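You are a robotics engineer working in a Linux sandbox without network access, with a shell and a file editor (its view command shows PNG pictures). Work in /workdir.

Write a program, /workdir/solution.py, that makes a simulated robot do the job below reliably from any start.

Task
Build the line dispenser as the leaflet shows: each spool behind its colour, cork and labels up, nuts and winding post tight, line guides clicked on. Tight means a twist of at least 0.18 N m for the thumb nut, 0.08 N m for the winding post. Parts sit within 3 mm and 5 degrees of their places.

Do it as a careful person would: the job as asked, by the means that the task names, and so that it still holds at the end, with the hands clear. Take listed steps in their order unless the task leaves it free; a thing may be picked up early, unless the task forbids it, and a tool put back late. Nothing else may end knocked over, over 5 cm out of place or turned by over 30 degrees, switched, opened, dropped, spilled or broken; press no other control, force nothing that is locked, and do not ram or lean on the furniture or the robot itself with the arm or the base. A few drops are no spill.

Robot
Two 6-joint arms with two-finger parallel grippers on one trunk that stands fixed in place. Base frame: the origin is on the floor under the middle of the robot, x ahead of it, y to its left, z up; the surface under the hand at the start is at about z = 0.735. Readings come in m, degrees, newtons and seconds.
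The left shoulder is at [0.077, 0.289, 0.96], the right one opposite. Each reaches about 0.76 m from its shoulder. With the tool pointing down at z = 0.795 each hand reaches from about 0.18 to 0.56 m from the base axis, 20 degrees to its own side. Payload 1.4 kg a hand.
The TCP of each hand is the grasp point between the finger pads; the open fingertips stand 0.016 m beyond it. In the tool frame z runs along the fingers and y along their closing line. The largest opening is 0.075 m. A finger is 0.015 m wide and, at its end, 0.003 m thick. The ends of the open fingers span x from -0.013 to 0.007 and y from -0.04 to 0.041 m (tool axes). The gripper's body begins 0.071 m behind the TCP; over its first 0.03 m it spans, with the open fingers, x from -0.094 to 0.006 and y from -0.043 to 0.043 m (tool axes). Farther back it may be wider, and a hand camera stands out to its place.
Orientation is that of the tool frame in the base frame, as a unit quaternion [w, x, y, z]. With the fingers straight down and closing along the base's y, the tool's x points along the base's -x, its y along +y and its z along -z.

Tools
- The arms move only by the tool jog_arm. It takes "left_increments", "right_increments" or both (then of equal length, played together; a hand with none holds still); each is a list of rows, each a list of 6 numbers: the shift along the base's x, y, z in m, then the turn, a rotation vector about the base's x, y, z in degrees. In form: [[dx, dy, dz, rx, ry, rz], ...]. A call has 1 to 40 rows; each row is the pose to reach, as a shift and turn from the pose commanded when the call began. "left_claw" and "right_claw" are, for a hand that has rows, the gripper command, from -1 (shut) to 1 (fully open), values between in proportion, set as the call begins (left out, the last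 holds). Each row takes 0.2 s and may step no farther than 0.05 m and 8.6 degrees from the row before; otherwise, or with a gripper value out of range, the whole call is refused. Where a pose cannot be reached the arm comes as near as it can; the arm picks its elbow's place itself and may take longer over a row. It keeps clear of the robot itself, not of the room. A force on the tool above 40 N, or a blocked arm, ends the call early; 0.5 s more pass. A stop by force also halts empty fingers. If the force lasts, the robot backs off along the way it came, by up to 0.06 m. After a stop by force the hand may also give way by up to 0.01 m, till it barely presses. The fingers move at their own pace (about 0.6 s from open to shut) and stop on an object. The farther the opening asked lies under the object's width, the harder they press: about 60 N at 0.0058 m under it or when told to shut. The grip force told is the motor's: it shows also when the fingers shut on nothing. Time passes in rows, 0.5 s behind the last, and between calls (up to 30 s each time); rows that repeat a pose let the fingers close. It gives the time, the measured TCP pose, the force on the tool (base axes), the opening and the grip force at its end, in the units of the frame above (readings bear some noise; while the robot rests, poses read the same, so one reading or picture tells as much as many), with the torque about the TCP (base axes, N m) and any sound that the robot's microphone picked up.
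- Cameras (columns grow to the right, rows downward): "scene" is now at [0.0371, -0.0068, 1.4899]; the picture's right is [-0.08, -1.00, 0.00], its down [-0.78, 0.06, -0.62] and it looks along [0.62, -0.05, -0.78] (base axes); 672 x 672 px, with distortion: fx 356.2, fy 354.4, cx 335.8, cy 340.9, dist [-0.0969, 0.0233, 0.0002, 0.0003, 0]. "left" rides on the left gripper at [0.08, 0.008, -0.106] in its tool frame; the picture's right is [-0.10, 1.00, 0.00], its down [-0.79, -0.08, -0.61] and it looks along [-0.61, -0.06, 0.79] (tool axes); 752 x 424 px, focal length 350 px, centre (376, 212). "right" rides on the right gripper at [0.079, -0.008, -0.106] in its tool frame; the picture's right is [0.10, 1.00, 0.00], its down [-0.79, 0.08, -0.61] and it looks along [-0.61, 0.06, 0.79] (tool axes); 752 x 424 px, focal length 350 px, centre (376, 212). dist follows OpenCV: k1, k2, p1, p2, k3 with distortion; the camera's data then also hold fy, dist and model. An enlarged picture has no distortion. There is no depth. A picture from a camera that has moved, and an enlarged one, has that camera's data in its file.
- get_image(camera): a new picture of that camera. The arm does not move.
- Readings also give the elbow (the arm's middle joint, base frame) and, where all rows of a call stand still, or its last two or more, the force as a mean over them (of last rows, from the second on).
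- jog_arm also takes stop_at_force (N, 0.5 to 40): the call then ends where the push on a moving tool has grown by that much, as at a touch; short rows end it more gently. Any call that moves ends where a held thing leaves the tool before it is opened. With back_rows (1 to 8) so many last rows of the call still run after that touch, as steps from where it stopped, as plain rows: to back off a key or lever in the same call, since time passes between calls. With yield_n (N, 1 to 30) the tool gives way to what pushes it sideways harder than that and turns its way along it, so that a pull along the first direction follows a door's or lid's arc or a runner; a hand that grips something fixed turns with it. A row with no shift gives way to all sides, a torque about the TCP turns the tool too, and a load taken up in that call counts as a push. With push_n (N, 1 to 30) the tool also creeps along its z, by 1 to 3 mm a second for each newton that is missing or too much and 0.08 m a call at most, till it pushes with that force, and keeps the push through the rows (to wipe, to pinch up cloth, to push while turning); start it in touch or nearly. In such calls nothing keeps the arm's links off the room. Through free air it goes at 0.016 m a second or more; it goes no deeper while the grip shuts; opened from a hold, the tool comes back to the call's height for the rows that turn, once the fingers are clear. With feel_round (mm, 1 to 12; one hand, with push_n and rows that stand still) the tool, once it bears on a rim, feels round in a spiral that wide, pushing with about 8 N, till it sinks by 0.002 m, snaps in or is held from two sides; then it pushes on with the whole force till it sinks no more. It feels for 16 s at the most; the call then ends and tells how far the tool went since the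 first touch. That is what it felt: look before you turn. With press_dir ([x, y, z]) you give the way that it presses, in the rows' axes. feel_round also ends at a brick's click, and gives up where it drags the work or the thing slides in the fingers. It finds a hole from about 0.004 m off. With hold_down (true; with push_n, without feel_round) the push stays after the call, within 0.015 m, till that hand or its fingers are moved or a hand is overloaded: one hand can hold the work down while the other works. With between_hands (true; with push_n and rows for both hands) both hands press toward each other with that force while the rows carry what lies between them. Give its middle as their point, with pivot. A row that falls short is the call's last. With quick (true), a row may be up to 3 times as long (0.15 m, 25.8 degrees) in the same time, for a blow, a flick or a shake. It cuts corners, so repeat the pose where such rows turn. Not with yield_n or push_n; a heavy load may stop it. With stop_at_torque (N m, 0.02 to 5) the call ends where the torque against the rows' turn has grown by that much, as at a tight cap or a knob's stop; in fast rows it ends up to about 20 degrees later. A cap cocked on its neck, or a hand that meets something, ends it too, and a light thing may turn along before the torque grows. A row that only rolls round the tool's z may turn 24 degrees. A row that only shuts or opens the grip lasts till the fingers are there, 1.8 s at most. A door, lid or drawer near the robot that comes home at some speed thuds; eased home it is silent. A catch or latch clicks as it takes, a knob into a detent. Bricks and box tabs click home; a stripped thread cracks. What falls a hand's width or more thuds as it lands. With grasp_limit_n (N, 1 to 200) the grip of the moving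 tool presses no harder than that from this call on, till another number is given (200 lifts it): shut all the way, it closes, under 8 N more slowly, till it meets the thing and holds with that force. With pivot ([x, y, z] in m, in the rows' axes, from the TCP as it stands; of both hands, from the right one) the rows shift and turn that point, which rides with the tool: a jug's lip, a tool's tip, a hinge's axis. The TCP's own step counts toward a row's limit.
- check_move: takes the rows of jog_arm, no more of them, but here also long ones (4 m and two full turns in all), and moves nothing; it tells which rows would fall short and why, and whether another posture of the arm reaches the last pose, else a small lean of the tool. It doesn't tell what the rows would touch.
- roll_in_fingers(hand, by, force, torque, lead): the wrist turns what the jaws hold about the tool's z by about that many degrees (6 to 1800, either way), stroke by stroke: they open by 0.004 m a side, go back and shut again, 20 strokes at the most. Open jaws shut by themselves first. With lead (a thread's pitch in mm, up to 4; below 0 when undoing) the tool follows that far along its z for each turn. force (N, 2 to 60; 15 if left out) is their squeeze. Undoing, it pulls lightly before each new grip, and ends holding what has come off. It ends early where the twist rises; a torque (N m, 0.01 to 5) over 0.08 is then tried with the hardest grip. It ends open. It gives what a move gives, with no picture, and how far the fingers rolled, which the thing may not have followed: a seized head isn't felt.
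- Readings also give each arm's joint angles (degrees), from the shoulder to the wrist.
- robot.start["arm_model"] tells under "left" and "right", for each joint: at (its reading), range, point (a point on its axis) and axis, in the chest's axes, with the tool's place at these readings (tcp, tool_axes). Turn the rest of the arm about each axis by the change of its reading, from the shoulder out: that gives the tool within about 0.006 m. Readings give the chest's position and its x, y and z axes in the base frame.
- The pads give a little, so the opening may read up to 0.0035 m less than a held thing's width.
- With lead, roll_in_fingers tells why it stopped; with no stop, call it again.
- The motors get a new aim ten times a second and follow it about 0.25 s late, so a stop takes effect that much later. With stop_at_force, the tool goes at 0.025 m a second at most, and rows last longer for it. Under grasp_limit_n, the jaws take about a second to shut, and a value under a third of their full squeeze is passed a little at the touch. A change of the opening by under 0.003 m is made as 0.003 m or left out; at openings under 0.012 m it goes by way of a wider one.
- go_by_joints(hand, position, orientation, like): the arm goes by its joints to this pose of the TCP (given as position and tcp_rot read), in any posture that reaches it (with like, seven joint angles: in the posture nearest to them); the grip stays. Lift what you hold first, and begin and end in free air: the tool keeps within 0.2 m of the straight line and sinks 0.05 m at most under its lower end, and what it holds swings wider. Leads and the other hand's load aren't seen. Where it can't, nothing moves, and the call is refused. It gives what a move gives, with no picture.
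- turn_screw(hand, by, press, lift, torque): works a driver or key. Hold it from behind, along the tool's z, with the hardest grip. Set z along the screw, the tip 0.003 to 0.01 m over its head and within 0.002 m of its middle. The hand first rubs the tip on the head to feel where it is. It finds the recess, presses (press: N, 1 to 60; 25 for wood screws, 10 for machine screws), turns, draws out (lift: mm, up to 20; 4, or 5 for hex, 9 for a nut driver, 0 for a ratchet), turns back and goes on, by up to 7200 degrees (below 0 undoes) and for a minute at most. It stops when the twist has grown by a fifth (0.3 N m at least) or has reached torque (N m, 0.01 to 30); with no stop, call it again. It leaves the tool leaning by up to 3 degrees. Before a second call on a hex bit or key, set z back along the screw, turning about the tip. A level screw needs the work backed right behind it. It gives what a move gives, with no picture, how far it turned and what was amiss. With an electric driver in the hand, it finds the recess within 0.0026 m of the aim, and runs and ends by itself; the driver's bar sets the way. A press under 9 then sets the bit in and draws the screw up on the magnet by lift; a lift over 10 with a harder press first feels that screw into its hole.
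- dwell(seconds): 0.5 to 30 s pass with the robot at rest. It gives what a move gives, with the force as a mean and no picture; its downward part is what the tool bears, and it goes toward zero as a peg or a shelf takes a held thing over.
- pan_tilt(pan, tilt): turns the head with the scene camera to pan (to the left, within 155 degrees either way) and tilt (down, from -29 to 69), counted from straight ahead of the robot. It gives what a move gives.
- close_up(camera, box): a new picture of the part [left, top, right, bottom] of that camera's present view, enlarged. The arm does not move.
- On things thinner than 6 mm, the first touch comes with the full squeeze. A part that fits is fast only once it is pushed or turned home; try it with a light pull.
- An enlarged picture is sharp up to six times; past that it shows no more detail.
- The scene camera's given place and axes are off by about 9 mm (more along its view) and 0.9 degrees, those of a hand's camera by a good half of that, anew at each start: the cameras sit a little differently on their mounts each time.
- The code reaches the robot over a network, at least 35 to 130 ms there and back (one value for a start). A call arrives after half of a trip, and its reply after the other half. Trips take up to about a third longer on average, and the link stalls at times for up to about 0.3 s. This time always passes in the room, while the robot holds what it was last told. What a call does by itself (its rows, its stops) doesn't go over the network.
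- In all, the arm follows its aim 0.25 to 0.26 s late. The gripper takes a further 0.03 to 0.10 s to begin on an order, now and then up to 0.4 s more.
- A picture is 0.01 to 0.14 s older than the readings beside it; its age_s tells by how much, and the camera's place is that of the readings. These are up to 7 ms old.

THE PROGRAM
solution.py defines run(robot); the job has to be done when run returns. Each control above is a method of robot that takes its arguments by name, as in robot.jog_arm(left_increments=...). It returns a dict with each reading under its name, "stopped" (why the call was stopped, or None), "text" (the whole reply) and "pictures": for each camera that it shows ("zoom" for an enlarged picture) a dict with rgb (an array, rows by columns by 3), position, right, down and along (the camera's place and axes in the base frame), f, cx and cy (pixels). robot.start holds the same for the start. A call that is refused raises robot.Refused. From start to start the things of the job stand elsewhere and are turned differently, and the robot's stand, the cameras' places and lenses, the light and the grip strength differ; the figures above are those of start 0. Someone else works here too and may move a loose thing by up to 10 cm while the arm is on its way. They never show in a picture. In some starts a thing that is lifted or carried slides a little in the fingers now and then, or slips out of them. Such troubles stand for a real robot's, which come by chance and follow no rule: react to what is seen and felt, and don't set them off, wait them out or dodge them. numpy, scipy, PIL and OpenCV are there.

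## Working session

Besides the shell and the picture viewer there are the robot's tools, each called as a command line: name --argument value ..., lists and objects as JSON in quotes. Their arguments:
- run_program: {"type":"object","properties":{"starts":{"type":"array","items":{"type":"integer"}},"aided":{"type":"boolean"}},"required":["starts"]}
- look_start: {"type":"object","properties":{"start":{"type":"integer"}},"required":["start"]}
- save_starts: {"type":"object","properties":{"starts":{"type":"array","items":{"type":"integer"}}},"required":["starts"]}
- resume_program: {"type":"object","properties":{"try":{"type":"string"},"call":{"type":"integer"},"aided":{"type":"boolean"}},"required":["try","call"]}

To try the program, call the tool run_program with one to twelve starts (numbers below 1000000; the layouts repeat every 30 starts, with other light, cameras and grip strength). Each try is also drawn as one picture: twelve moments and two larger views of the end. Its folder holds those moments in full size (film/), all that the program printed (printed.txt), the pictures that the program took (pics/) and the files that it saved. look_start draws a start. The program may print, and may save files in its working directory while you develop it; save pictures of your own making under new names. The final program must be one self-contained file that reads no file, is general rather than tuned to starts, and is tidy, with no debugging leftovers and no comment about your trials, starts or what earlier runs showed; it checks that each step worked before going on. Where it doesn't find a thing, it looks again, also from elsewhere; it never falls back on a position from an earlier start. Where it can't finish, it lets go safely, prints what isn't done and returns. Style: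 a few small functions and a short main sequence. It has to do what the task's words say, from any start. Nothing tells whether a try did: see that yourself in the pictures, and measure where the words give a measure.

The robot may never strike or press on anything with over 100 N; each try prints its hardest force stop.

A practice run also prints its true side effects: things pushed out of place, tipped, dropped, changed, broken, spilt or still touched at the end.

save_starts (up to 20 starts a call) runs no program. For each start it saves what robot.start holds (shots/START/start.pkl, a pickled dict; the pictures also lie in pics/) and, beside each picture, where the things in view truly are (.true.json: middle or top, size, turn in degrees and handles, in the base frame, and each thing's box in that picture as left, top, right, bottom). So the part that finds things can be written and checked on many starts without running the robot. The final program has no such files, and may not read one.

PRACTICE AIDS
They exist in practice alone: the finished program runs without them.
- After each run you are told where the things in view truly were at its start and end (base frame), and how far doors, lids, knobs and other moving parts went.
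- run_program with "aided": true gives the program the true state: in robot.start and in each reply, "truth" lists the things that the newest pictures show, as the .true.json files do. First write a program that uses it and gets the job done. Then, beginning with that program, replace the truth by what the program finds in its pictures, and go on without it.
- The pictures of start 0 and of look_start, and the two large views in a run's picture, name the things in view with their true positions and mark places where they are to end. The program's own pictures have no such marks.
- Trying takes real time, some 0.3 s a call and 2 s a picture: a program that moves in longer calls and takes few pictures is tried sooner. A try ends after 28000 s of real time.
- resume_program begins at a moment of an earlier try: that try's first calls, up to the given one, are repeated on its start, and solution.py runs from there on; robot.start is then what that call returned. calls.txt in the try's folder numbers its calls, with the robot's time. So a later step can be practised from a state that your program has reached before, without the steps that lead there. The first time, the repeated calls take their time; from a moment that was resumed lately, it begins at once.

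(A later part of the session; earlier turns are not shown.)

View /workdir/pics/a.png

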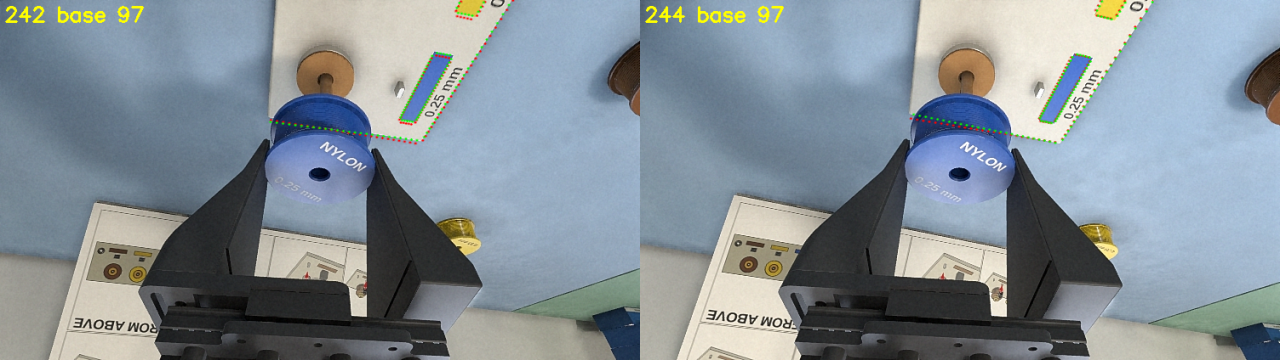

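```bash
cd /workdir/src; wc -l *.py; cat m0_head.py m1_kin.py m2_arm.py
```

```text
   65 dbg.py
   91 m0_head.py
   40 m1_kin.py
  173 m2_arm.py
  232 m3_vision.py
  108 m4_survey.py
  238 m5_plan.py
  331 m6_skills.py
   75 m7_main.py
   14 mk.py
   25 x1.py
 1392 total
"""Builds the line dispenser with two soft arms.

The head camera surveys the table before every step. The base is first drawn to where
the hands can stand upright over its pins, and parts that lie too far are fetched nearer.
Each part is then guided onto its pin by the hand's own camera, in the leaflet's order.
Lengths are in m, angles in degrees; a pose is a 4 x 4 matrix in the base frame.
"""
from collections import namedtuple
from functools import cached_property

import cv2
import numpy as np
from numpy.linalg import inv, norm
from scipy.optimize import least_squares
from scipy.spatial.transform import Rotation

UP = np.array([0., 0., 1.])
TABLE, BASE_TOP = .735, .747                # heights of the table and of the top of the base
CARRY = .85                                 # height of the empty hand's TCP on its ways

# The base in its own frame: origin in the middle of its top, labels toward -y.
BASE_HALF = np.array([.14, .065])
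SLOTS = dict(blue=-.092, yellow=-.012, brown=.068)
LABEL_HALF, LABEL_Y = .028, (-.0497, -.03685)
SPINDLE_Y, PEG_Y, STUD = .028, -.0241, (.1204, -.036)

# width, height: size. hold: how far over its foot the fingertips end. squeeze: grip in N.
# Heights over the base: of the top of its pin, of its foot when put on (rest) and when home (seat).
Kind = namedtuple('Kind', 'width height hold squeeze pin rest seat', defaults=(0, 0, 0))
KINDS = dict(disc=Kind(.038, .010, .0025, 25, .056, 0, 0),
             spool=Kind(.053, .028, .010, 40, .056, .010, .010),
             nut=Kind(.028, .016, .005, 30, .056, .045, .038),
             guide=Kind(.018, .033, .010, 50, .0095, 0, 0),
             post=Kind(.020, .062, .034, 40, .011, .004, 0),
             spindle=Kind(.008, .056, .014, 30))
TIGHT = dict(nut=.22, post=.12)                     # twists in N m at which turning stops
Part = namedtuple('Part', 'kind colour pose')       # the pose is that of its foot


class Miss(Exception):
    """A step did not work out; the table has to be looked at again."""


# ---------------------------------------------------------------- geometry

def rot(v):
    return cv2.Rodrigues(np.radians(np.asarray(v, float)))[0]


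def rvec(R):
    return Rotation.from_matrix(R).as_rotvec(degrees=True)


def unit(v):
    return v / norm(v, axis=-1, keepdims=True)


def wrap(angle, full=360):
    return (angle + full / 2) % full - full / 2


def heading(v):
    return np.degrees(np.arctan2(v[..., 1], v[..., 0]))


def pose(p, R=np.eye(3)):
    T = np.eye(4)
    T[:3, :3], T[:3, 3] = R, p
    return T


def upright(p, yaw=0):
    return pose(p, rot(UP * yaw))


def raised(T, height):
    return pose(UP * height) @ T


def apply(T, points):
    return np.asarray(points) @ T[:3, :3].T + T[:3, 3]


def facing(yaw, tilt=0):
    """Tool axes with the fingers down, their tips tilted toward the direction yaw."""
    return rot(UP * yaw) @ rot([0, 180 - tilt, 0])


def grid(xs, ys, zs=(0,)):
    return np.stack(np.meshgrid(xs, ys, zs, indexing='ij'), -1).reshape(-1, 3)


# ---------------------------------------------------------------- the arm

SHOULDERS = np.array([[.06, .3, .96], [.06, -.3, .96]])       # left, right
# Each joint: its axis, and its place in the frame of the joint before it.
JOINT_AXES = np.eye(3)[[2, 1, 1, 1, 0, 2]]
JOINT_PLACES = np.array([[0, 0, 0], [.02, 0, 0], [0, 0, .264], [-.06, 0, .245], [0, 0, .074], [0, 0, 0]])
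TCP = np.array([.044, 0, .1663])
LOWEST = np.array([-110, -80, 28, -84, -80, -112])
HIGHEST = np.array([110, 112, 168, 78, 80, 112])
STIFFNESS = np.radians([80, 80, 80, 10, 10, 10])        # N m per degree
FRICTION = np.array([.33, 1.35, .8, .6, .68, .55])      # degrees by which a joint trails its aim
RUN_UP = np.array([1.5, 4.5, 3.5, 2.8, 2.2, 2.2])       # degrees that take up this slack for certain


def forward(shoulder, q):
    """Pose of the TCP and its Jacobian at the joint angles q."""
    p, R, places, axes = shoulder, np.eye(3), [], []
    for axis, place, angle in zip(JOINT_AXES, JOINT_PLACES, q):
        p, R = p + R @ place, R @ rot(axis * angle)
        places.append(p)
        axes.append(R @ axis)
    p = p + R @ TCP
    return pose(p, R), np.vstack([np.cross(axes, p - places).T, np.transpose(axes)])


def inverse(shoulder, T):
    """Joint angles for a pose of the TCP; the elbow is nearly straight where it is too far."""
    wrist = apply(T, -TCP) - shoulder
    turn = heading(wrist)
    R = rot(-UP * turn) @ T[:3, :3]
    pitch = np.arctan2(R[0, 2], R[2, 2]) % (2 * np.pi)
    x, z = np.array([norm(wrist[:2]) - JOINT_PLACES[1, 0], wrist[2]]) \
        - JOINT_PLACES[4, 2] * np.array([np.sin(pitch), np.cos(pitch)])
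    upper, fore = norm(JOINT_PLACES[2:4], axis=1)
    bend = np.arccos(np.clip((x * x + z * z - upper ** 2 - fore ** 2) / (2 * upper * fore), -1, .985))
    lift = np.arctan2(x, z) - np.arctan2(fore * np.sin(bend), upper + fore * np.cos(bend))
    bend -= np.arctan2(JOINT_PLACES[3, 0], JOINT_PLACES[3, 2])
    return np.r_[turn, np.degrees([lift, bend, pitch - lift - bend, -np.arcsin(R[1, 2]),
                                   np.arctan2(R[1, 0], R[1, 1])])]


class Arm:
    """One arm, with what its camera has shown about the errors of its readings.

    reading: the TCP as the motors tell it. aim: as commanded. hand: as it is believed to be.
    """

    def __init__(self, robot, side, shoulder):
        self.robot, self.side, self.shoulder = robot, side, shoulder
        self.lean, self.sag, self.camera_error = np.zeros(3), 0., np.eye(4)
        self.lag, self.astray = FRICTION.copy(), False
        self.read(robot.start)
        self.aim = self.reading
        self.camera = View(robot.start['pictures'][side], inv(self.reading))      # in the tool frame

    def read(self, reply):
        self.reply = reply
        w, x, y, z = reply[self.side + '_tcp_rot']
        self.reading = pose(reply[self.side + '_position'], Rotation.from_quat([x, y, z, w]).as_matrix())
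        self.q = inverse(self.shoulder, self.reading)
        self.width, self.text = reply[self.side + '_width'], reply['text']

    def azimuth(self, T):
        return heading(T[:3, 3] - self.shoulder)

    def radius(self, T):
        return norm(T[:2, 3] - self.shoulder[:2])

    def corrected(self, T, sign=1):
        """The true pose for a reading; with sign -1, the reading for a true pose."""
        pivot = T @ pose([-TCP[0], 0, 0])
        R = rot(sign * rot(UP * self.azimuth(pivot)) @ self.lean) @ T[:3, :3]
        return pose(pivot[:3, 3] + sign * self.sag * UP + TCP[0] * R[:, 0], R)

    @property
    def hand(self):
        return self.corrected(self.reading)

    def level(self, T, height, lean=False):
        """Learns from a thing seen at T that truly stands level at this height; returns its pose."""
        held = inv(self.hand) @ T
        if lean:
            self.lean = self.lean + rot(-UP * self.azimuth(self.hand)) @ np.degrees(np.cross(T[:3, 2], UP))
        self.sag += height - (self.hand @ held)[2, 3]
        T = self.hand @ held
        return upright(T[:3, 3], heading(T[:3, 0]))

    def joints(self, T):
        return inverse(self.shoulder, self.corrected(T, -1))

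    def reaches(self, T):
        q = inverse(self.shoulder, T)
        return np.all((q > LOWEST) & (q < HIGHEST))

    def look(self, closely_at=None):
        """A view through the hand's camera, or an enlarged one round a point in the tool frame."""
        if closely_at is None:
            picture = self.robot.get_image(camera=self.side)['pictures'][self.side]
        else:
            middle = np.clip(self.camera.pixels(closely_at), 100, np.array(self.camera.rgb.shape[1::-1]) - 100)
            box = np.int32(np.r_[middle - 100, middle + 100]).tolist()
            picture = self.robot.close_up(camera=self.side, box=box)['pictures']['zoom']
        return View(picture, self.hand @ self.camera_error @ inv(self.reading))

    def play(self, poses, opening=None, **options):
        """Runs through these aims. Returns whether a stop on torque ended that early."""
        if opening is not None:
            options[self.side + '_claw'] = float(np.clip(opening / .0375 - 1, -1, 1))
        for first in range(0, len(poses), 40):
            rows = poses[first:first + 40]
            options[self.side + '_increments'] = [
                np.r_[T[:3, 3] - self.aim[:3, 3], rvec(T[:3, :3] @ self.aim[:3, :3].T)].tolist() for T in rows]
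            reply = self.robot.jog_arm(**options)
            self.read(reply)
            cut_short = reply['stopped'] or 'out of reach' in self.text
            self.aim, self.astray = (self.reading, True) if cut_short else (rows[-1], self.astray)
            if cut_short and 'torque grew' in self.text:
                return True
            if cut_short:
                raise Miss(reply['stopped'] or 'a pose is out of reach')
        return False

    def aim_anew(self):
        """After a stop the commanded pose is known only roughly; this sets it to the present one."""
        present = [list(self.reply[self.side + key]) for key in ('_position', '_tcp_rot', '_joint angles')]
        self.aim, self.astray = self.reading, False
        self.read(self.robot.go_by_joints(hand=self.side, **dict(zip(('position', 'orientation', 'like'), present))))

    def route(self, start, q, step=.035):
        """Aims that lead from the pose start to the joint angles q, evenly in height."""
        q0, end = inverse(self.shoulder, start), forward(self.shoulder, q)[0]
        slip = start[:3, 3] - forward(self.shoulder, q0)[0][:3, 3]

        def at(t):
            T = pose(slip * (1 - t)) @ forward(self.shoulder, q0 + (q - q0) * t)[0]
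            return raised(T, start[2, 3] * (1 - t) + end[2, 3] * t - T[2, 3])

        probes = [at(t) for t in np.linspace(0, 1, 7)]
        moves = [inv(a) @ b for a, b in zip(probes, probes[1:])]
        rows = int(6 * max(max(norm(T[:3, 3]) / step, norm(rvec(T[:3, :3])) / 7.5) for T in moves)) + 1
        return [at(t) for t in np.arange(1, rows + 1) / rows]

    def go(self, *goals, opening=None):
        poses = [self.aim]
        for T in goals:
            poses += self.route(poses[-1], np.clip(self.joints(T), LOWEST - 3, HIGHEST + 2))
        self.play(poses[1:] + poses[-1:], opening)

    def travel(self, T, height=CARRY, opening=None):
        """Goes up, and then over to the place above T."""
        self.go(*(raised(P, max(0, height - P[2, 3])) for P in (self.hand, T)), opening=opening)

    def shift(self, d, step=.008):
        rows = int(norm(d) / step) + 1
        self.play([pose(d * min(1, k / rows)) @ self.aim for k in range(1, rows + 2)])

    def downward(self, T):
        """Joint angles at T, and the way that each joint turns as the hand comes down there."""
        q = self.joints(T)
        way = np.where(q >= self.joints(raised(T, .01)), 1, -1)
        way[[0, 4, 5]] = 1
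        return q, way

    def settle(self, T):
        """Comes to T exactly: every joint arrives from a known side and is aimed past it by its lag."""
        q, way = self.downward(T)
        aim = q + way * self.lag
        run_up = [forward(self.shoulder, aim - way * RUN_UP * t)[0] for t in (1, .72, .5, .34, .22, .12, .05, 0, 0)]
        self.play(self.route(self.aim, aim - way * RUN_UP, .025) + run_up)
        self.lag += (np.clip(way * (aim - self.q), 0, 2.5 * FRICTION) - self.lag) / 2

    def creep(self, T):
        """Goes the short way to T, with every joint that has to turn aimed past its place by its lag."""
        q = self.joints(T)
        poses = self.route(self.aim, q + np.tanh((q - self.q) / .2) * self.lag, .008)
        self.play(poses + poses[-1:])

    def flex(self, q, force):
        """By how much the joints have to be aimed farther for the hand to push with this force."""
        return forward(self.shoulder, q)[1][:3].T @ force / STIFFNESS

    def press(self, T, force):
        """Pushes straight down at T."""
        q, way = self.downward(T)
        poses = self.route(self.aim, q + way * self.lag + self.flex(q, -UP * force), .005)
        self.play(poses + poses[-1:])

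    def glide(self, d, push=np.zeros(3), step=.01):
        """Moves straight by d from where the hand truly is, allowing for friction and for a push."""
        aims = []
        for t in np.linspace(0, 1, int(norm(d) / step) + 2):
            q = inverse(self.shoulder, pose(d * t) @ self.reading)
            rates = np.linalg.solve(forward(self.shoulder, q)[1], np.r_[unit(d), 0, 0, 0])
            aims.append(q + np.tanh(2 * rates) * FRICTION + self.flex(q, push))
        self.play(self.route(self.aim, aims[0], .015) + [forward(self.shoulder, q)[0] for q in aims[1:]])

    def roll(self, angle, pace, sink=0, **options):
        """Turns the hand about the line of its fingers, clockwise as seen from above."""
        rows = int(abs(angle) / pace) + 1
        return self.play([raised(self.aim, -sink * min(1, 3 * t)) @ upright(0, angle * t)
                          for t in np.arange(1, rows + 1) / rows], **options)

    def shut(self, force):
        self.play([self.aim], 0, grasp_limit_n=force)

    def let_go(self, spare, rise):
        """Takes all strain off what is held, opens by so much and rises."""
        self.play(self.route(self.aim, self.q, .015))
        self.play([self.aim], self.width + spare)
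        self.glide(UP * rise, step=.015)
        if self.astray:
            self.aim_anew()
```

```bash
cd /workdir/src; cat m3_vision.py m4_survey.py
```

```text
# ---------------------------------------------------------------- pictures

def opponent(rgb):
    """Lightness, red over green and green over blue, all as logarithms."""
    log = np.log(rgb + 10)
    return np.stack([log.mean(-1), log[..., 0] - log[..., 1], log[..., 1] - log[..., 2]], -1)


def sample(image, pixels):
    flat = pixels.reshape(-1, pixels.shape[-2], 2).astype(np.float32)
    found = cv2.remap(image, flat, None, cv2.INTER_LINEAR, borderValue=(np.nan,) * 3)
    return found.reshape(pixels.shape[:-1] + image.shape[2:])


class View:
    """A picture without distortion, with the pose of its camera."""

    def __init__(self, picture, correction=np.eye(4)):
        axes = Rotation.from_matrix(np.transpose([picture[k] for k in ('right', 'down', 'along')]))
        self.pose = correction @ pose(picture['position'], axes.as_matrix())
        self.eye = self.pose[:3, 3]
        self.f, self.centre = picture['f'], np.array([picture['cx'], picture['cy']]) - .5
        self.rgb = picture['rgb'].astype(np.float32)

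    def pixels(self, points):
        seen = (points - self.eye) @ self.pose[:3, :3]
        return seen[..., :2] / np.maximum(seen[..., 2:], 1e-3) * self.f + self.centre

    def slope(self, points, directions):
        """The way that these directions run in the picture."""
        return unit(self.pixels(points + 1e-4 * directions) - self.pixels(points) + 1e-9)

    @cached_property
    def tint(self):
        """Colours relative to the blue of the table."""
        tint = opponent(cv2.GaussianBlur(self.rgb, (0, 0), 1))
        table = tint[::4, ::4].reshape(-1, 3)
        table = table[(table[:, 0] > 4.2) & np.all(abs(table[:, 1:] + .16) < .13, 1)]
        return tint - np.float32(np.median(table, 0) if len(table) > 50 else [5.1, -.12, -.13])

    @cached_property
    def grain(self):
        """Direction of the edges as a doubled angle, nearly of unit length where they are clear."""
        log = np.log(cv2.GaussianBlur(self.rgb, (0, 0), 1) + 25)
        x, y = cv2.Sobel(log, -1, 1, 0) / 8, cv2.Sobel(log, -1, 0, 1) / 8
        grain = np.dstack([(x * x - y * y).mean(-1), (2 * x * y).mean(-1)])
        grain /= (x * x + y * y).mean(-1, keepdims=True) + .012 ** 2
        return cv2.GaussianBlur(grain, (0, 0), max(1, self.f / 700))

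    def classes(self, points):
        """For each class of colour, which of the points show it."""
        light, red, yellow = np.moveaxis(sample(self.tint, self.pixels(points)), -1, 0)
        warm = red + yellow
        return dict(table=(warm < .13) & (warm > -.25) & (yellow < .12) & (light > -.9),
                    pale=(warm > .17) & (red < .26) & (yellow < .35) & (light > -.6),
                    blue=warm < -.3, yellow=(yellow > .62) & (red > .1),
                    brown=(red > .29) & (yellow < .62), black=light < -.8)


# ---------------------------------------------------------------- what things look like

# Points on edges, the way the edges run and their outward side; then the step in colour
# across them and how far it may be off.
Edges = namedtuple('Edges', 'points along out step spread', defaults=(0, 1e3))

# Rims in mm: radius, height, and the cosine up to which they show, from the side of the eye.
RIMS = dict(disc=[(18.55, 10, -1), (18.96, 7.4, .35), (18.96, .35, .35), (5.33, 10, -1)],
            spool=[(26.6, 28, -1), (26.6, 0, .35), (26.6, 1.9, .75), (5.3, 28, -1)],
            nut=[(13.95, 15.4, -1), (13.45, 16, .75), (13.95, 5.4, .35), (5.15, 16, -1)],
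            post=[(4.01, 61.9, -1), (5.52, 59.84, -.2), (8.95, 23.75, .3), (10.09, 0, .35)])
FLANKS = dict(post=[((6.25, 40), (5.52, 59.8)), ((10.09, 4), (10.09, 22))])    # from, to: radius, height
GUIDE_BODY, GUIDE_BEVEL, BASE_BEVEL = np.array([.01794, .014, .0223]), .00113, .0023
LABEL_STEPS = dict(blue=((-.5, -.35, -.5), (.2, .15, .18)), yellow=((-.3, .1, .8), (.2, .06, .3)),
                   brown=((-.75, .25, .18), (.25, .11, .14)))


def round_outline(kind, eye):
    points, along, toward = [], [], np.arctan2(eye[1], eye[0])
    for radius, height, least in RIMS[kind]:
        a = np.linspace(-np.pi, np.pi, 48 if radius > 8 else 24, endpoint=False)
        a = a[np.cos(a) >= least] + toward
        out = np.c_[np.cos(a), np.sin(a), 0 * a]
        points.append(out * radius + height * UP)
        along.append(np.cross(UP, out))
    for foot, top in FLANKS.get(kind, ()):
        for a in toward + np.array([-1, 1]) * np.arccos(min(1, foot[0] / 1e3 / norm(eye[:2]))):
            points.append(np.linspace(foot, top, 14) @ [[np.cos(a), np.sin(a), 0], UP])
            along.append(np.tile(UP, (14, 1)))
    return np.vstack(points) / 1e3, np.vstack(along)


def guide_outline(eye):
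    """The edges of the guide's body between a face that shows and one that does not."""
    middle, half = GUIDE_BODY * UP / 2, GUIDE_BODY / 2 - GUIDE_BEVEL
    points, along = [], []
    for corner in grid((-1, 0, 1), (-1, 0, 1), (-1, 0, 1)):
        if abs(corner).sum() == 2 and np.sum(corner * (eye - middle) > half) == 1:
            way = 1 - abs(corner)
            out = unit(np.cross(way, eye - middle - corner * half))
            points.append(middle + np.linspace(corner - way, corner + way, 16) * half
                          + GUIDE_BEVEL * out * np.sign(out @ corner))
            along.append(np.tile(way, (16, 1)))
    return np.vstack(points), np.vstack(along)


def rectangle(low, high, spacing):
    """Points along the sides of a level rectangle, and their outward directions."""
    corners = np.array([low, [high[0], low[1]], high, [low[0], high[1]], low]) @ np.eye(2, 3)
    points, out = [], []
    for a, b in zip(corners, corners[1:]):
        points.append(np.linspace(a, b, int(norm(b - a) / spacing) + 2)[1:-1])
        out.append(np.tile(np.cross(unit(b - a), UP), (len(points[-1]), 1)))
    return np.vstack(points), np.vstack(out)


def base_edges(eye):
    """The far sides of the base's top and the borders of its labels."""
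    points, out = rectangle(-BASE_HALF, BASE_HALF, .005)
    far = np.sum((eye - points) * out, 1) < -.15 * eye[2]
    points, along = (points - BASE_BEVEL * (out + UP))[far], np.cross(UP, out[far])
    out = unit(np.cross(along, eye - points))
    edges = [Edges(points + BASE_BEVEL * out, along, out, (.25, .13, .16), (.4, .06, .08))]
    for colour, x in SLOTS.items():
        points, out = rectangle((x - LABEL_HALF, LABEL_Y[0]), (x + LABEL_HALF, LABEL_Y[1]), .0025)
        edges.append(Edges(points, np.cross(UP, out), out, *LABEL_STEPS[colour]))
    return edges


def edges_of(view, kind, T):
    """The edges that a thing at the pose T shows in this view, in its own frame."""
    eye = apply(inv(T), view.eye)
    if kind == 'base':
        return base_edges(eye)
    points, along = guide_outline(eye) if kind == 'guide' else round_outline(kind, eye)
    return [Edges(points, along, unit(np.cross(along, eye - points)))]


# ---------------------------------------------------------------- finding and measuring

def match_base(view, T, span, turns):
    """Rough pose of the base within span of T, from the colours in the plane of its top."""
    cell = .002 if span < .1 else .003
    xs, shifts = np.arange(-.16, .16, cell), np.arange(-.16 - span, .16 + span, cell)
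    seen = view.classes(apply(T, grid(shifts, shifts)).reshape(len(shifts), -1, 3))
    best = -np.inf, T
    for turn in turns:
        x, y = (grid(xs, xs) @ rot(UP * turn)).T[:2].reshape(2, len(xs), -1)
        rim = np.maximum(abs(x) - BASE_HALF[0], abs(y) - BASE_HALF[1])
        labels = {colour: 4 * ((abs(x - at) < LABEL_HALF) & (y > LABEL_Y[0]) & (y < LABEL_Y[1]))
                  for colour, at in SLOTS.items()}
        weights = dict(labels, table=np.where(rim < 0, -1, .5 * (rim < .02)),
                       pale=np.where(rim < 0, .3, -1. * (rim < .02)) - sum(labels.values()) / 4)
        scores = sum(cv2.matchTemplate(np.float32(seen[k]), np.float32(w), cv2.TM_CCORR)
                     for k, w in weights.items())
        _, score, _, (j, i) = cv2.minMaxLoc(scores * cell ** 2)
        if score > best[0]:
            best = score, T @ upright([i * cell - span, j * cell - span, 0], turn)
    return best


def match_part(view, kind, T, span, turns=(0,), cell=.001):
    """Rough pose of a part within span of T, and how well its outline shows there (up to 1)."""
    steps = np.arange(-span, span + 1e-6, cell)
    shifts = grid(steps, steps) @ T[:3, :3].T
    best = -np.inf, T
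    for turn in turns if kind == 'guide' else (0,):
        turned = T @ upright(0, turn)
        edges = edges_of(view, kind, turned)[0]
        points = apply(turned, edges.points)
        x, y = view.slope(points, edges.along @ turned[:3, :3].T).T
        grain = np.nan_to_num(sample(view.grain, view.pixels(shifts[:, None] + points)))
        scores = np.einsum('spk,pk->s', grain, np.c_[y * y - x * x, -2 * x * y]) / len(points)
        if scores.max() > best[0]:
            best = scores.max(), pose(shifts[scores.argmax()]) @ turned
    return best


def trace(view, T, edges, reach):
    """Seeks each edge point across its edge: those found, their pixels and the edge's normals."""
    points = apply(T, edges.points)
    along = view.slope(points, edges.along @ T[:3, :3].T)
    normal = along @ [[0, -1], [1, 0]]
    normal *= np.sign(np.sum(normal * view.slope(points, edges.out @ T[:3, :3].T), 1, keepdims=True))
    line = view.pixels(points)[:, None] + normal[:, None] * np.arange(-reach - 5, reach + 6)[:, None]
    profile = sum(sample(view.rgb, line + k * along[:, None]) for k in (-1, 0, 1)) / 3
    at = [profile[:, k:k + 2 * reach + 1] for k in range(11)]
    inner, outer = sum(at[1:4]) / 3, sum(at[7:10]) / 3
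    miss = np.sum(((opponent(inner) - opponent(outer) - edges.step) / edges.spread) ** 2, -1)
    contrast = norm(inner - outer, axis=-1) + 1e-3
    before, here, after = (np.sum((at[k - 1] - at[k + 1]) * (inner - outer), -1) / contrast for k in (4, 5, 6))
    crest = (miss < 7) & (here >= before) & (here >= after) & (here > contrast / 4)
    offsets = np.arange(-reach, reach + 1)
    score = np.where(crest, np.sqrt(abs(here)) * np.exp(-miss / 8 - (offsets / (reach + 1)) ** 2 / 2), 0)
    i = np.flatnonzero(score.max(1) > 0)
    k = score[i].argmax(1)
    finer = (before - after)[i, k] / 2 / np.minimum((before - 2 * here + after)[i, k], -1e-6)
    return edges.points[i], line[i, k + 5] + normal[i] * finer[:, None], normal[i]


def fit(view, kind, guess, doubt, reaches):
    """Exact pose of a thing near the guess, and how many edge points bear it out.

    doubt: how far the guess may be off along, and (in radians) about, its own axes.
    """
    T, doubt = guess, np.asarray(doubt)
    for reach in reaches:
        found = [trace(view, T, edges, reach) for edges in edges_of(view, kind, T)]
        points, pixels, normals = map(np.concatenate, zip(*found))
        if len(points) < 10:
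            return guess, 0
        for scale in np.geomspace(max(reach / 2, .8), max(reach / 8, .6), 5):
            seen = inv(view.pose) @ T
            X = apply(seen, points)
            miss = np.sum((view.pixels(apply(T, points)) - pixels) * normals, 1)
            pull = np.c_[normals, -np.sum(normals * X[:, :2], 1) / X[:, 2]] * view.f / X[:, 2:] @ seen[:3, :3]
            J = np.c_[pull, np.cross(points, pull)]
            weights = 1 / (scale + miss ** 2 / scale) ** 2
            moved = inv(guess) @ T
            step = -np.linalg.solve(J.T * weights @ J + np.diag(doubt ** -2), J.T @ (weights * miss)
                                    + np.r_[moved[:3, 3], np.radians(rvec(moved[:3, :3]))] / doubt ** 2)
            T = T @ pose(step[:3], rot(np.degrees(step[3:])))
    return T, np.sum(abs(miss) < 1.5)


def tint_of(view, kind, T):
    """The middling colour of a part's top, or of its side where that tells more."""
    width, height = KINDS[kind][:2]
    radius, heights = dict(spool=(.45, (.3, .6, 1)), guide=(.3, (.3, .6)), post=(.1, (.2, .6))).get(kind, (.36, (1,)))
    a = np.radians(heading(apply(inv(T), view.eye)) + np.linspace(-1, 1, 12) * (60 if heights[0] < 1 else 165))
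    points = [np.c_[np.cos(a), np.sin(a), 0 * a] * radius * width + UP * height * h for h in heights]
    return np.median(np.nan_to_num(sample(view.tint, view.pixels(apply(T, np.vstack(points))))), 0)

# ---------------------------------------------------------------- the survey

# For each sort of part: its class of colour, its tint, and how far the tint may be off.
LOOKS = {('disc', ''): ('brown', (-.25, .42, .5), (.35, .1, .14)),
         ('spool', 'blue'): ('blue', (-.75, -.3, -.46), (.5, .2, .2)),
         ('spool', 'yellow'): ('yellow', (-.5, .28, 1.1), (.5, .12, .35)),
         ('spool', 'brown'): ('brown', (-.95, .42, .3), (.45, .14, .15)),
         ('nut', ''): ('yellow', (-.5, .37, .95), (.55, .12, .25)),
         ('guide', ''): ('black', (-1.25, .13, .09), (.4, .12, .12)),
         ('post', ''): ('pale', (0, .15, .16), (.35, .07, .08))}
CELL = .004
FIELD = grid(np.arange(.1, 1, CELL), np.arange(-.9, .9, CELL), [TABLE]).reshape(225, -1, 3)


def panorama(robot, correction):
    """One view of the whole table, joined from two enlarged pictures."""
    left, right = (robot.close_up(camera='scene', box=box)['pictures']['zoom']
                   for box in ([40, 150, 360, 470], [312, 150, 632, 470]))
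    scale, (height, width) = left['f'] / right['f'], left['rgb'].shape[:2]
    shift = [left[k] - scale * right[k] for k in ('cx', 'cy')]
    rgb = cv2.warpAffine(right['rgb'], np.c_[scale * np.eye(2), shift], (int(shift[0] + scale * width), height),
                         borderMode=cv2.BORDER_REPLICATE)
    rgb[:, :width] = left['rgb']
    return View(dict(left, rgb=rgb), correction)


def without_specks(mask, size):
    disc = cv2.getStructuringElement(cv2.MORPH_ELLIPSE, (int(size / CELL) | 1,) * 2)
    return cv2.morphologyEx(np.uint8(mask), cv2.MORPH_OPEN, disc) > 0


def table_top(view):
    """The cells of FIELD that lie on the table, and those of them that show it bare."""
    bare = view.classes(FIELD)['table']
    broad = without_specks(bare, .03)
    columns = np.flatnonzero(broad[FIELD[:, 0, 0] > .45].mean(0) > .2)
    if len(columns) < 50:
        raise Miss('the table is not to be seen')
    rows = np.flatnonzero(broad[:, columns].mean(1) > .4)
    top = np.zeros_like(bare)
    top[rows[0]:rows[-1], columns[0]:columns[-1]] = True
    return top, top & bare


def off_base(base, points):
    """How far the points lie beside the base; below zero over it."""
    return np.max(abs(apply(inv(base), points)[..., :2]) - BASE_HALF, -1)


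def likeness(view, kind, colour, T, score):
    """The score of an outline, less what its colour speaks against it."""
    _, tint, spread = LOOKS[kind, colour]
    return score - .08 * np.sum(((tint_of(view, kind, T) - tint) / spread) ** 2)


def sightings(view, base, top, sorts):
    """Everything on the table or the base that looks like a standing part, the likeliest first."""
    found, steps = [], np.arange(-.02, .021, .004)
    within_reach = np.min(norm((FIELD[:, :, None] - SHOULDERS)[..., :2], axis=-1), -1) < .765
    for tile in FIELD[::10, ::10][(top & within_reach)[::10, ::10]]:
        tile = np.r_[tile[:2], BASE_TOP if off_base(base, tile) < 0 else TABLE]
        for kind, colour in sorts:
            around = grid(steps, steps, [KINDS[kind].height * .6]) + tile
            if view.classes(around)[LOOKS[kind, colour][0]].sum() >= 4:
                T = match_part(view, kind, pose(tile), .02, range(0, 180, 30), .002)[1]
                score, T = match_part(view, kind, T, .003, range(-20, 21, 5))
                score = likeness(view, kind, colour, T, score) - .15 * (off_base(base, T[:3, 3]) < .01)
                found.append((score, Part(kind, colour, T)))
    return sorted(found, key=lambda entry: -entry[0])


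class Scene:
    """Where the base and the loose parts are, and how much room there is on the table."""

    def __init__(self, view, wanted, mounted):
        top, bare = table_top(view)
        score, self.base = match_base(view, pose([.48, 0, BASE_TOP]), .36, range(0, 360, 4))
        if score < .01:
            raise Miss('the base is not to be seen')
        self.mounted, self.parts, wanted = mounted, [], list(wanted)
        taken = self.fixtures()
        for score, part in sightings(view, self.base, top, set(wanted)):
            if score > .4 and part[:2] in wanted and not any(covers(view, other, part) for other in taken):
                wanted.remove(part[:2])
                self.parts.append(part)
                taken.append(part)
        self.right_edge = FIELD[top][:, 1].min()
        fixed = without_specks(top & ~bare & (off_base(self.base, FIELD) > .015), .085)
        self.clearing = cv2.distanceTransform(np.uint8(top & ~fixed), cv2.DIST_L2, 5) * CELL

    def fixtures(self):
        """The spindles and what has been mounted so far."""
        spindles = [Part('spindle', colour, pose([x, SPINDLE_Y, 0])) for colour, x in SLOTS.items()]
        return [part._replace(pose=self.base @ part.pose) for part in spindles + self.mounted]

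    def room(self, points):
        """Distance from the table's edge and from large things that have to stay."""
        cells = np.int32((points - FIELD[0, 0])[..., :2] / CELL + .5)
        i, j = np.moveaxis(np.clip(cells, 0, np.array(FIELD.shape[:2]) - 1), -1, 0)
        return self.clearing[i, j]


def covers(view, part, other):
    """Whether the two are seen in the same place."""
    ways = [unit(apply(p.pose, UP * KINDS[p.kind].height / 2) - view.eye) for p in (part, other)]
    apart = norm(np.cross(*ways)) * norm(part.pose[:3, 3] - view.eye)
    return apart < .33 * (KINDS[part.kind].width + KINDS[other.kind].width)
```

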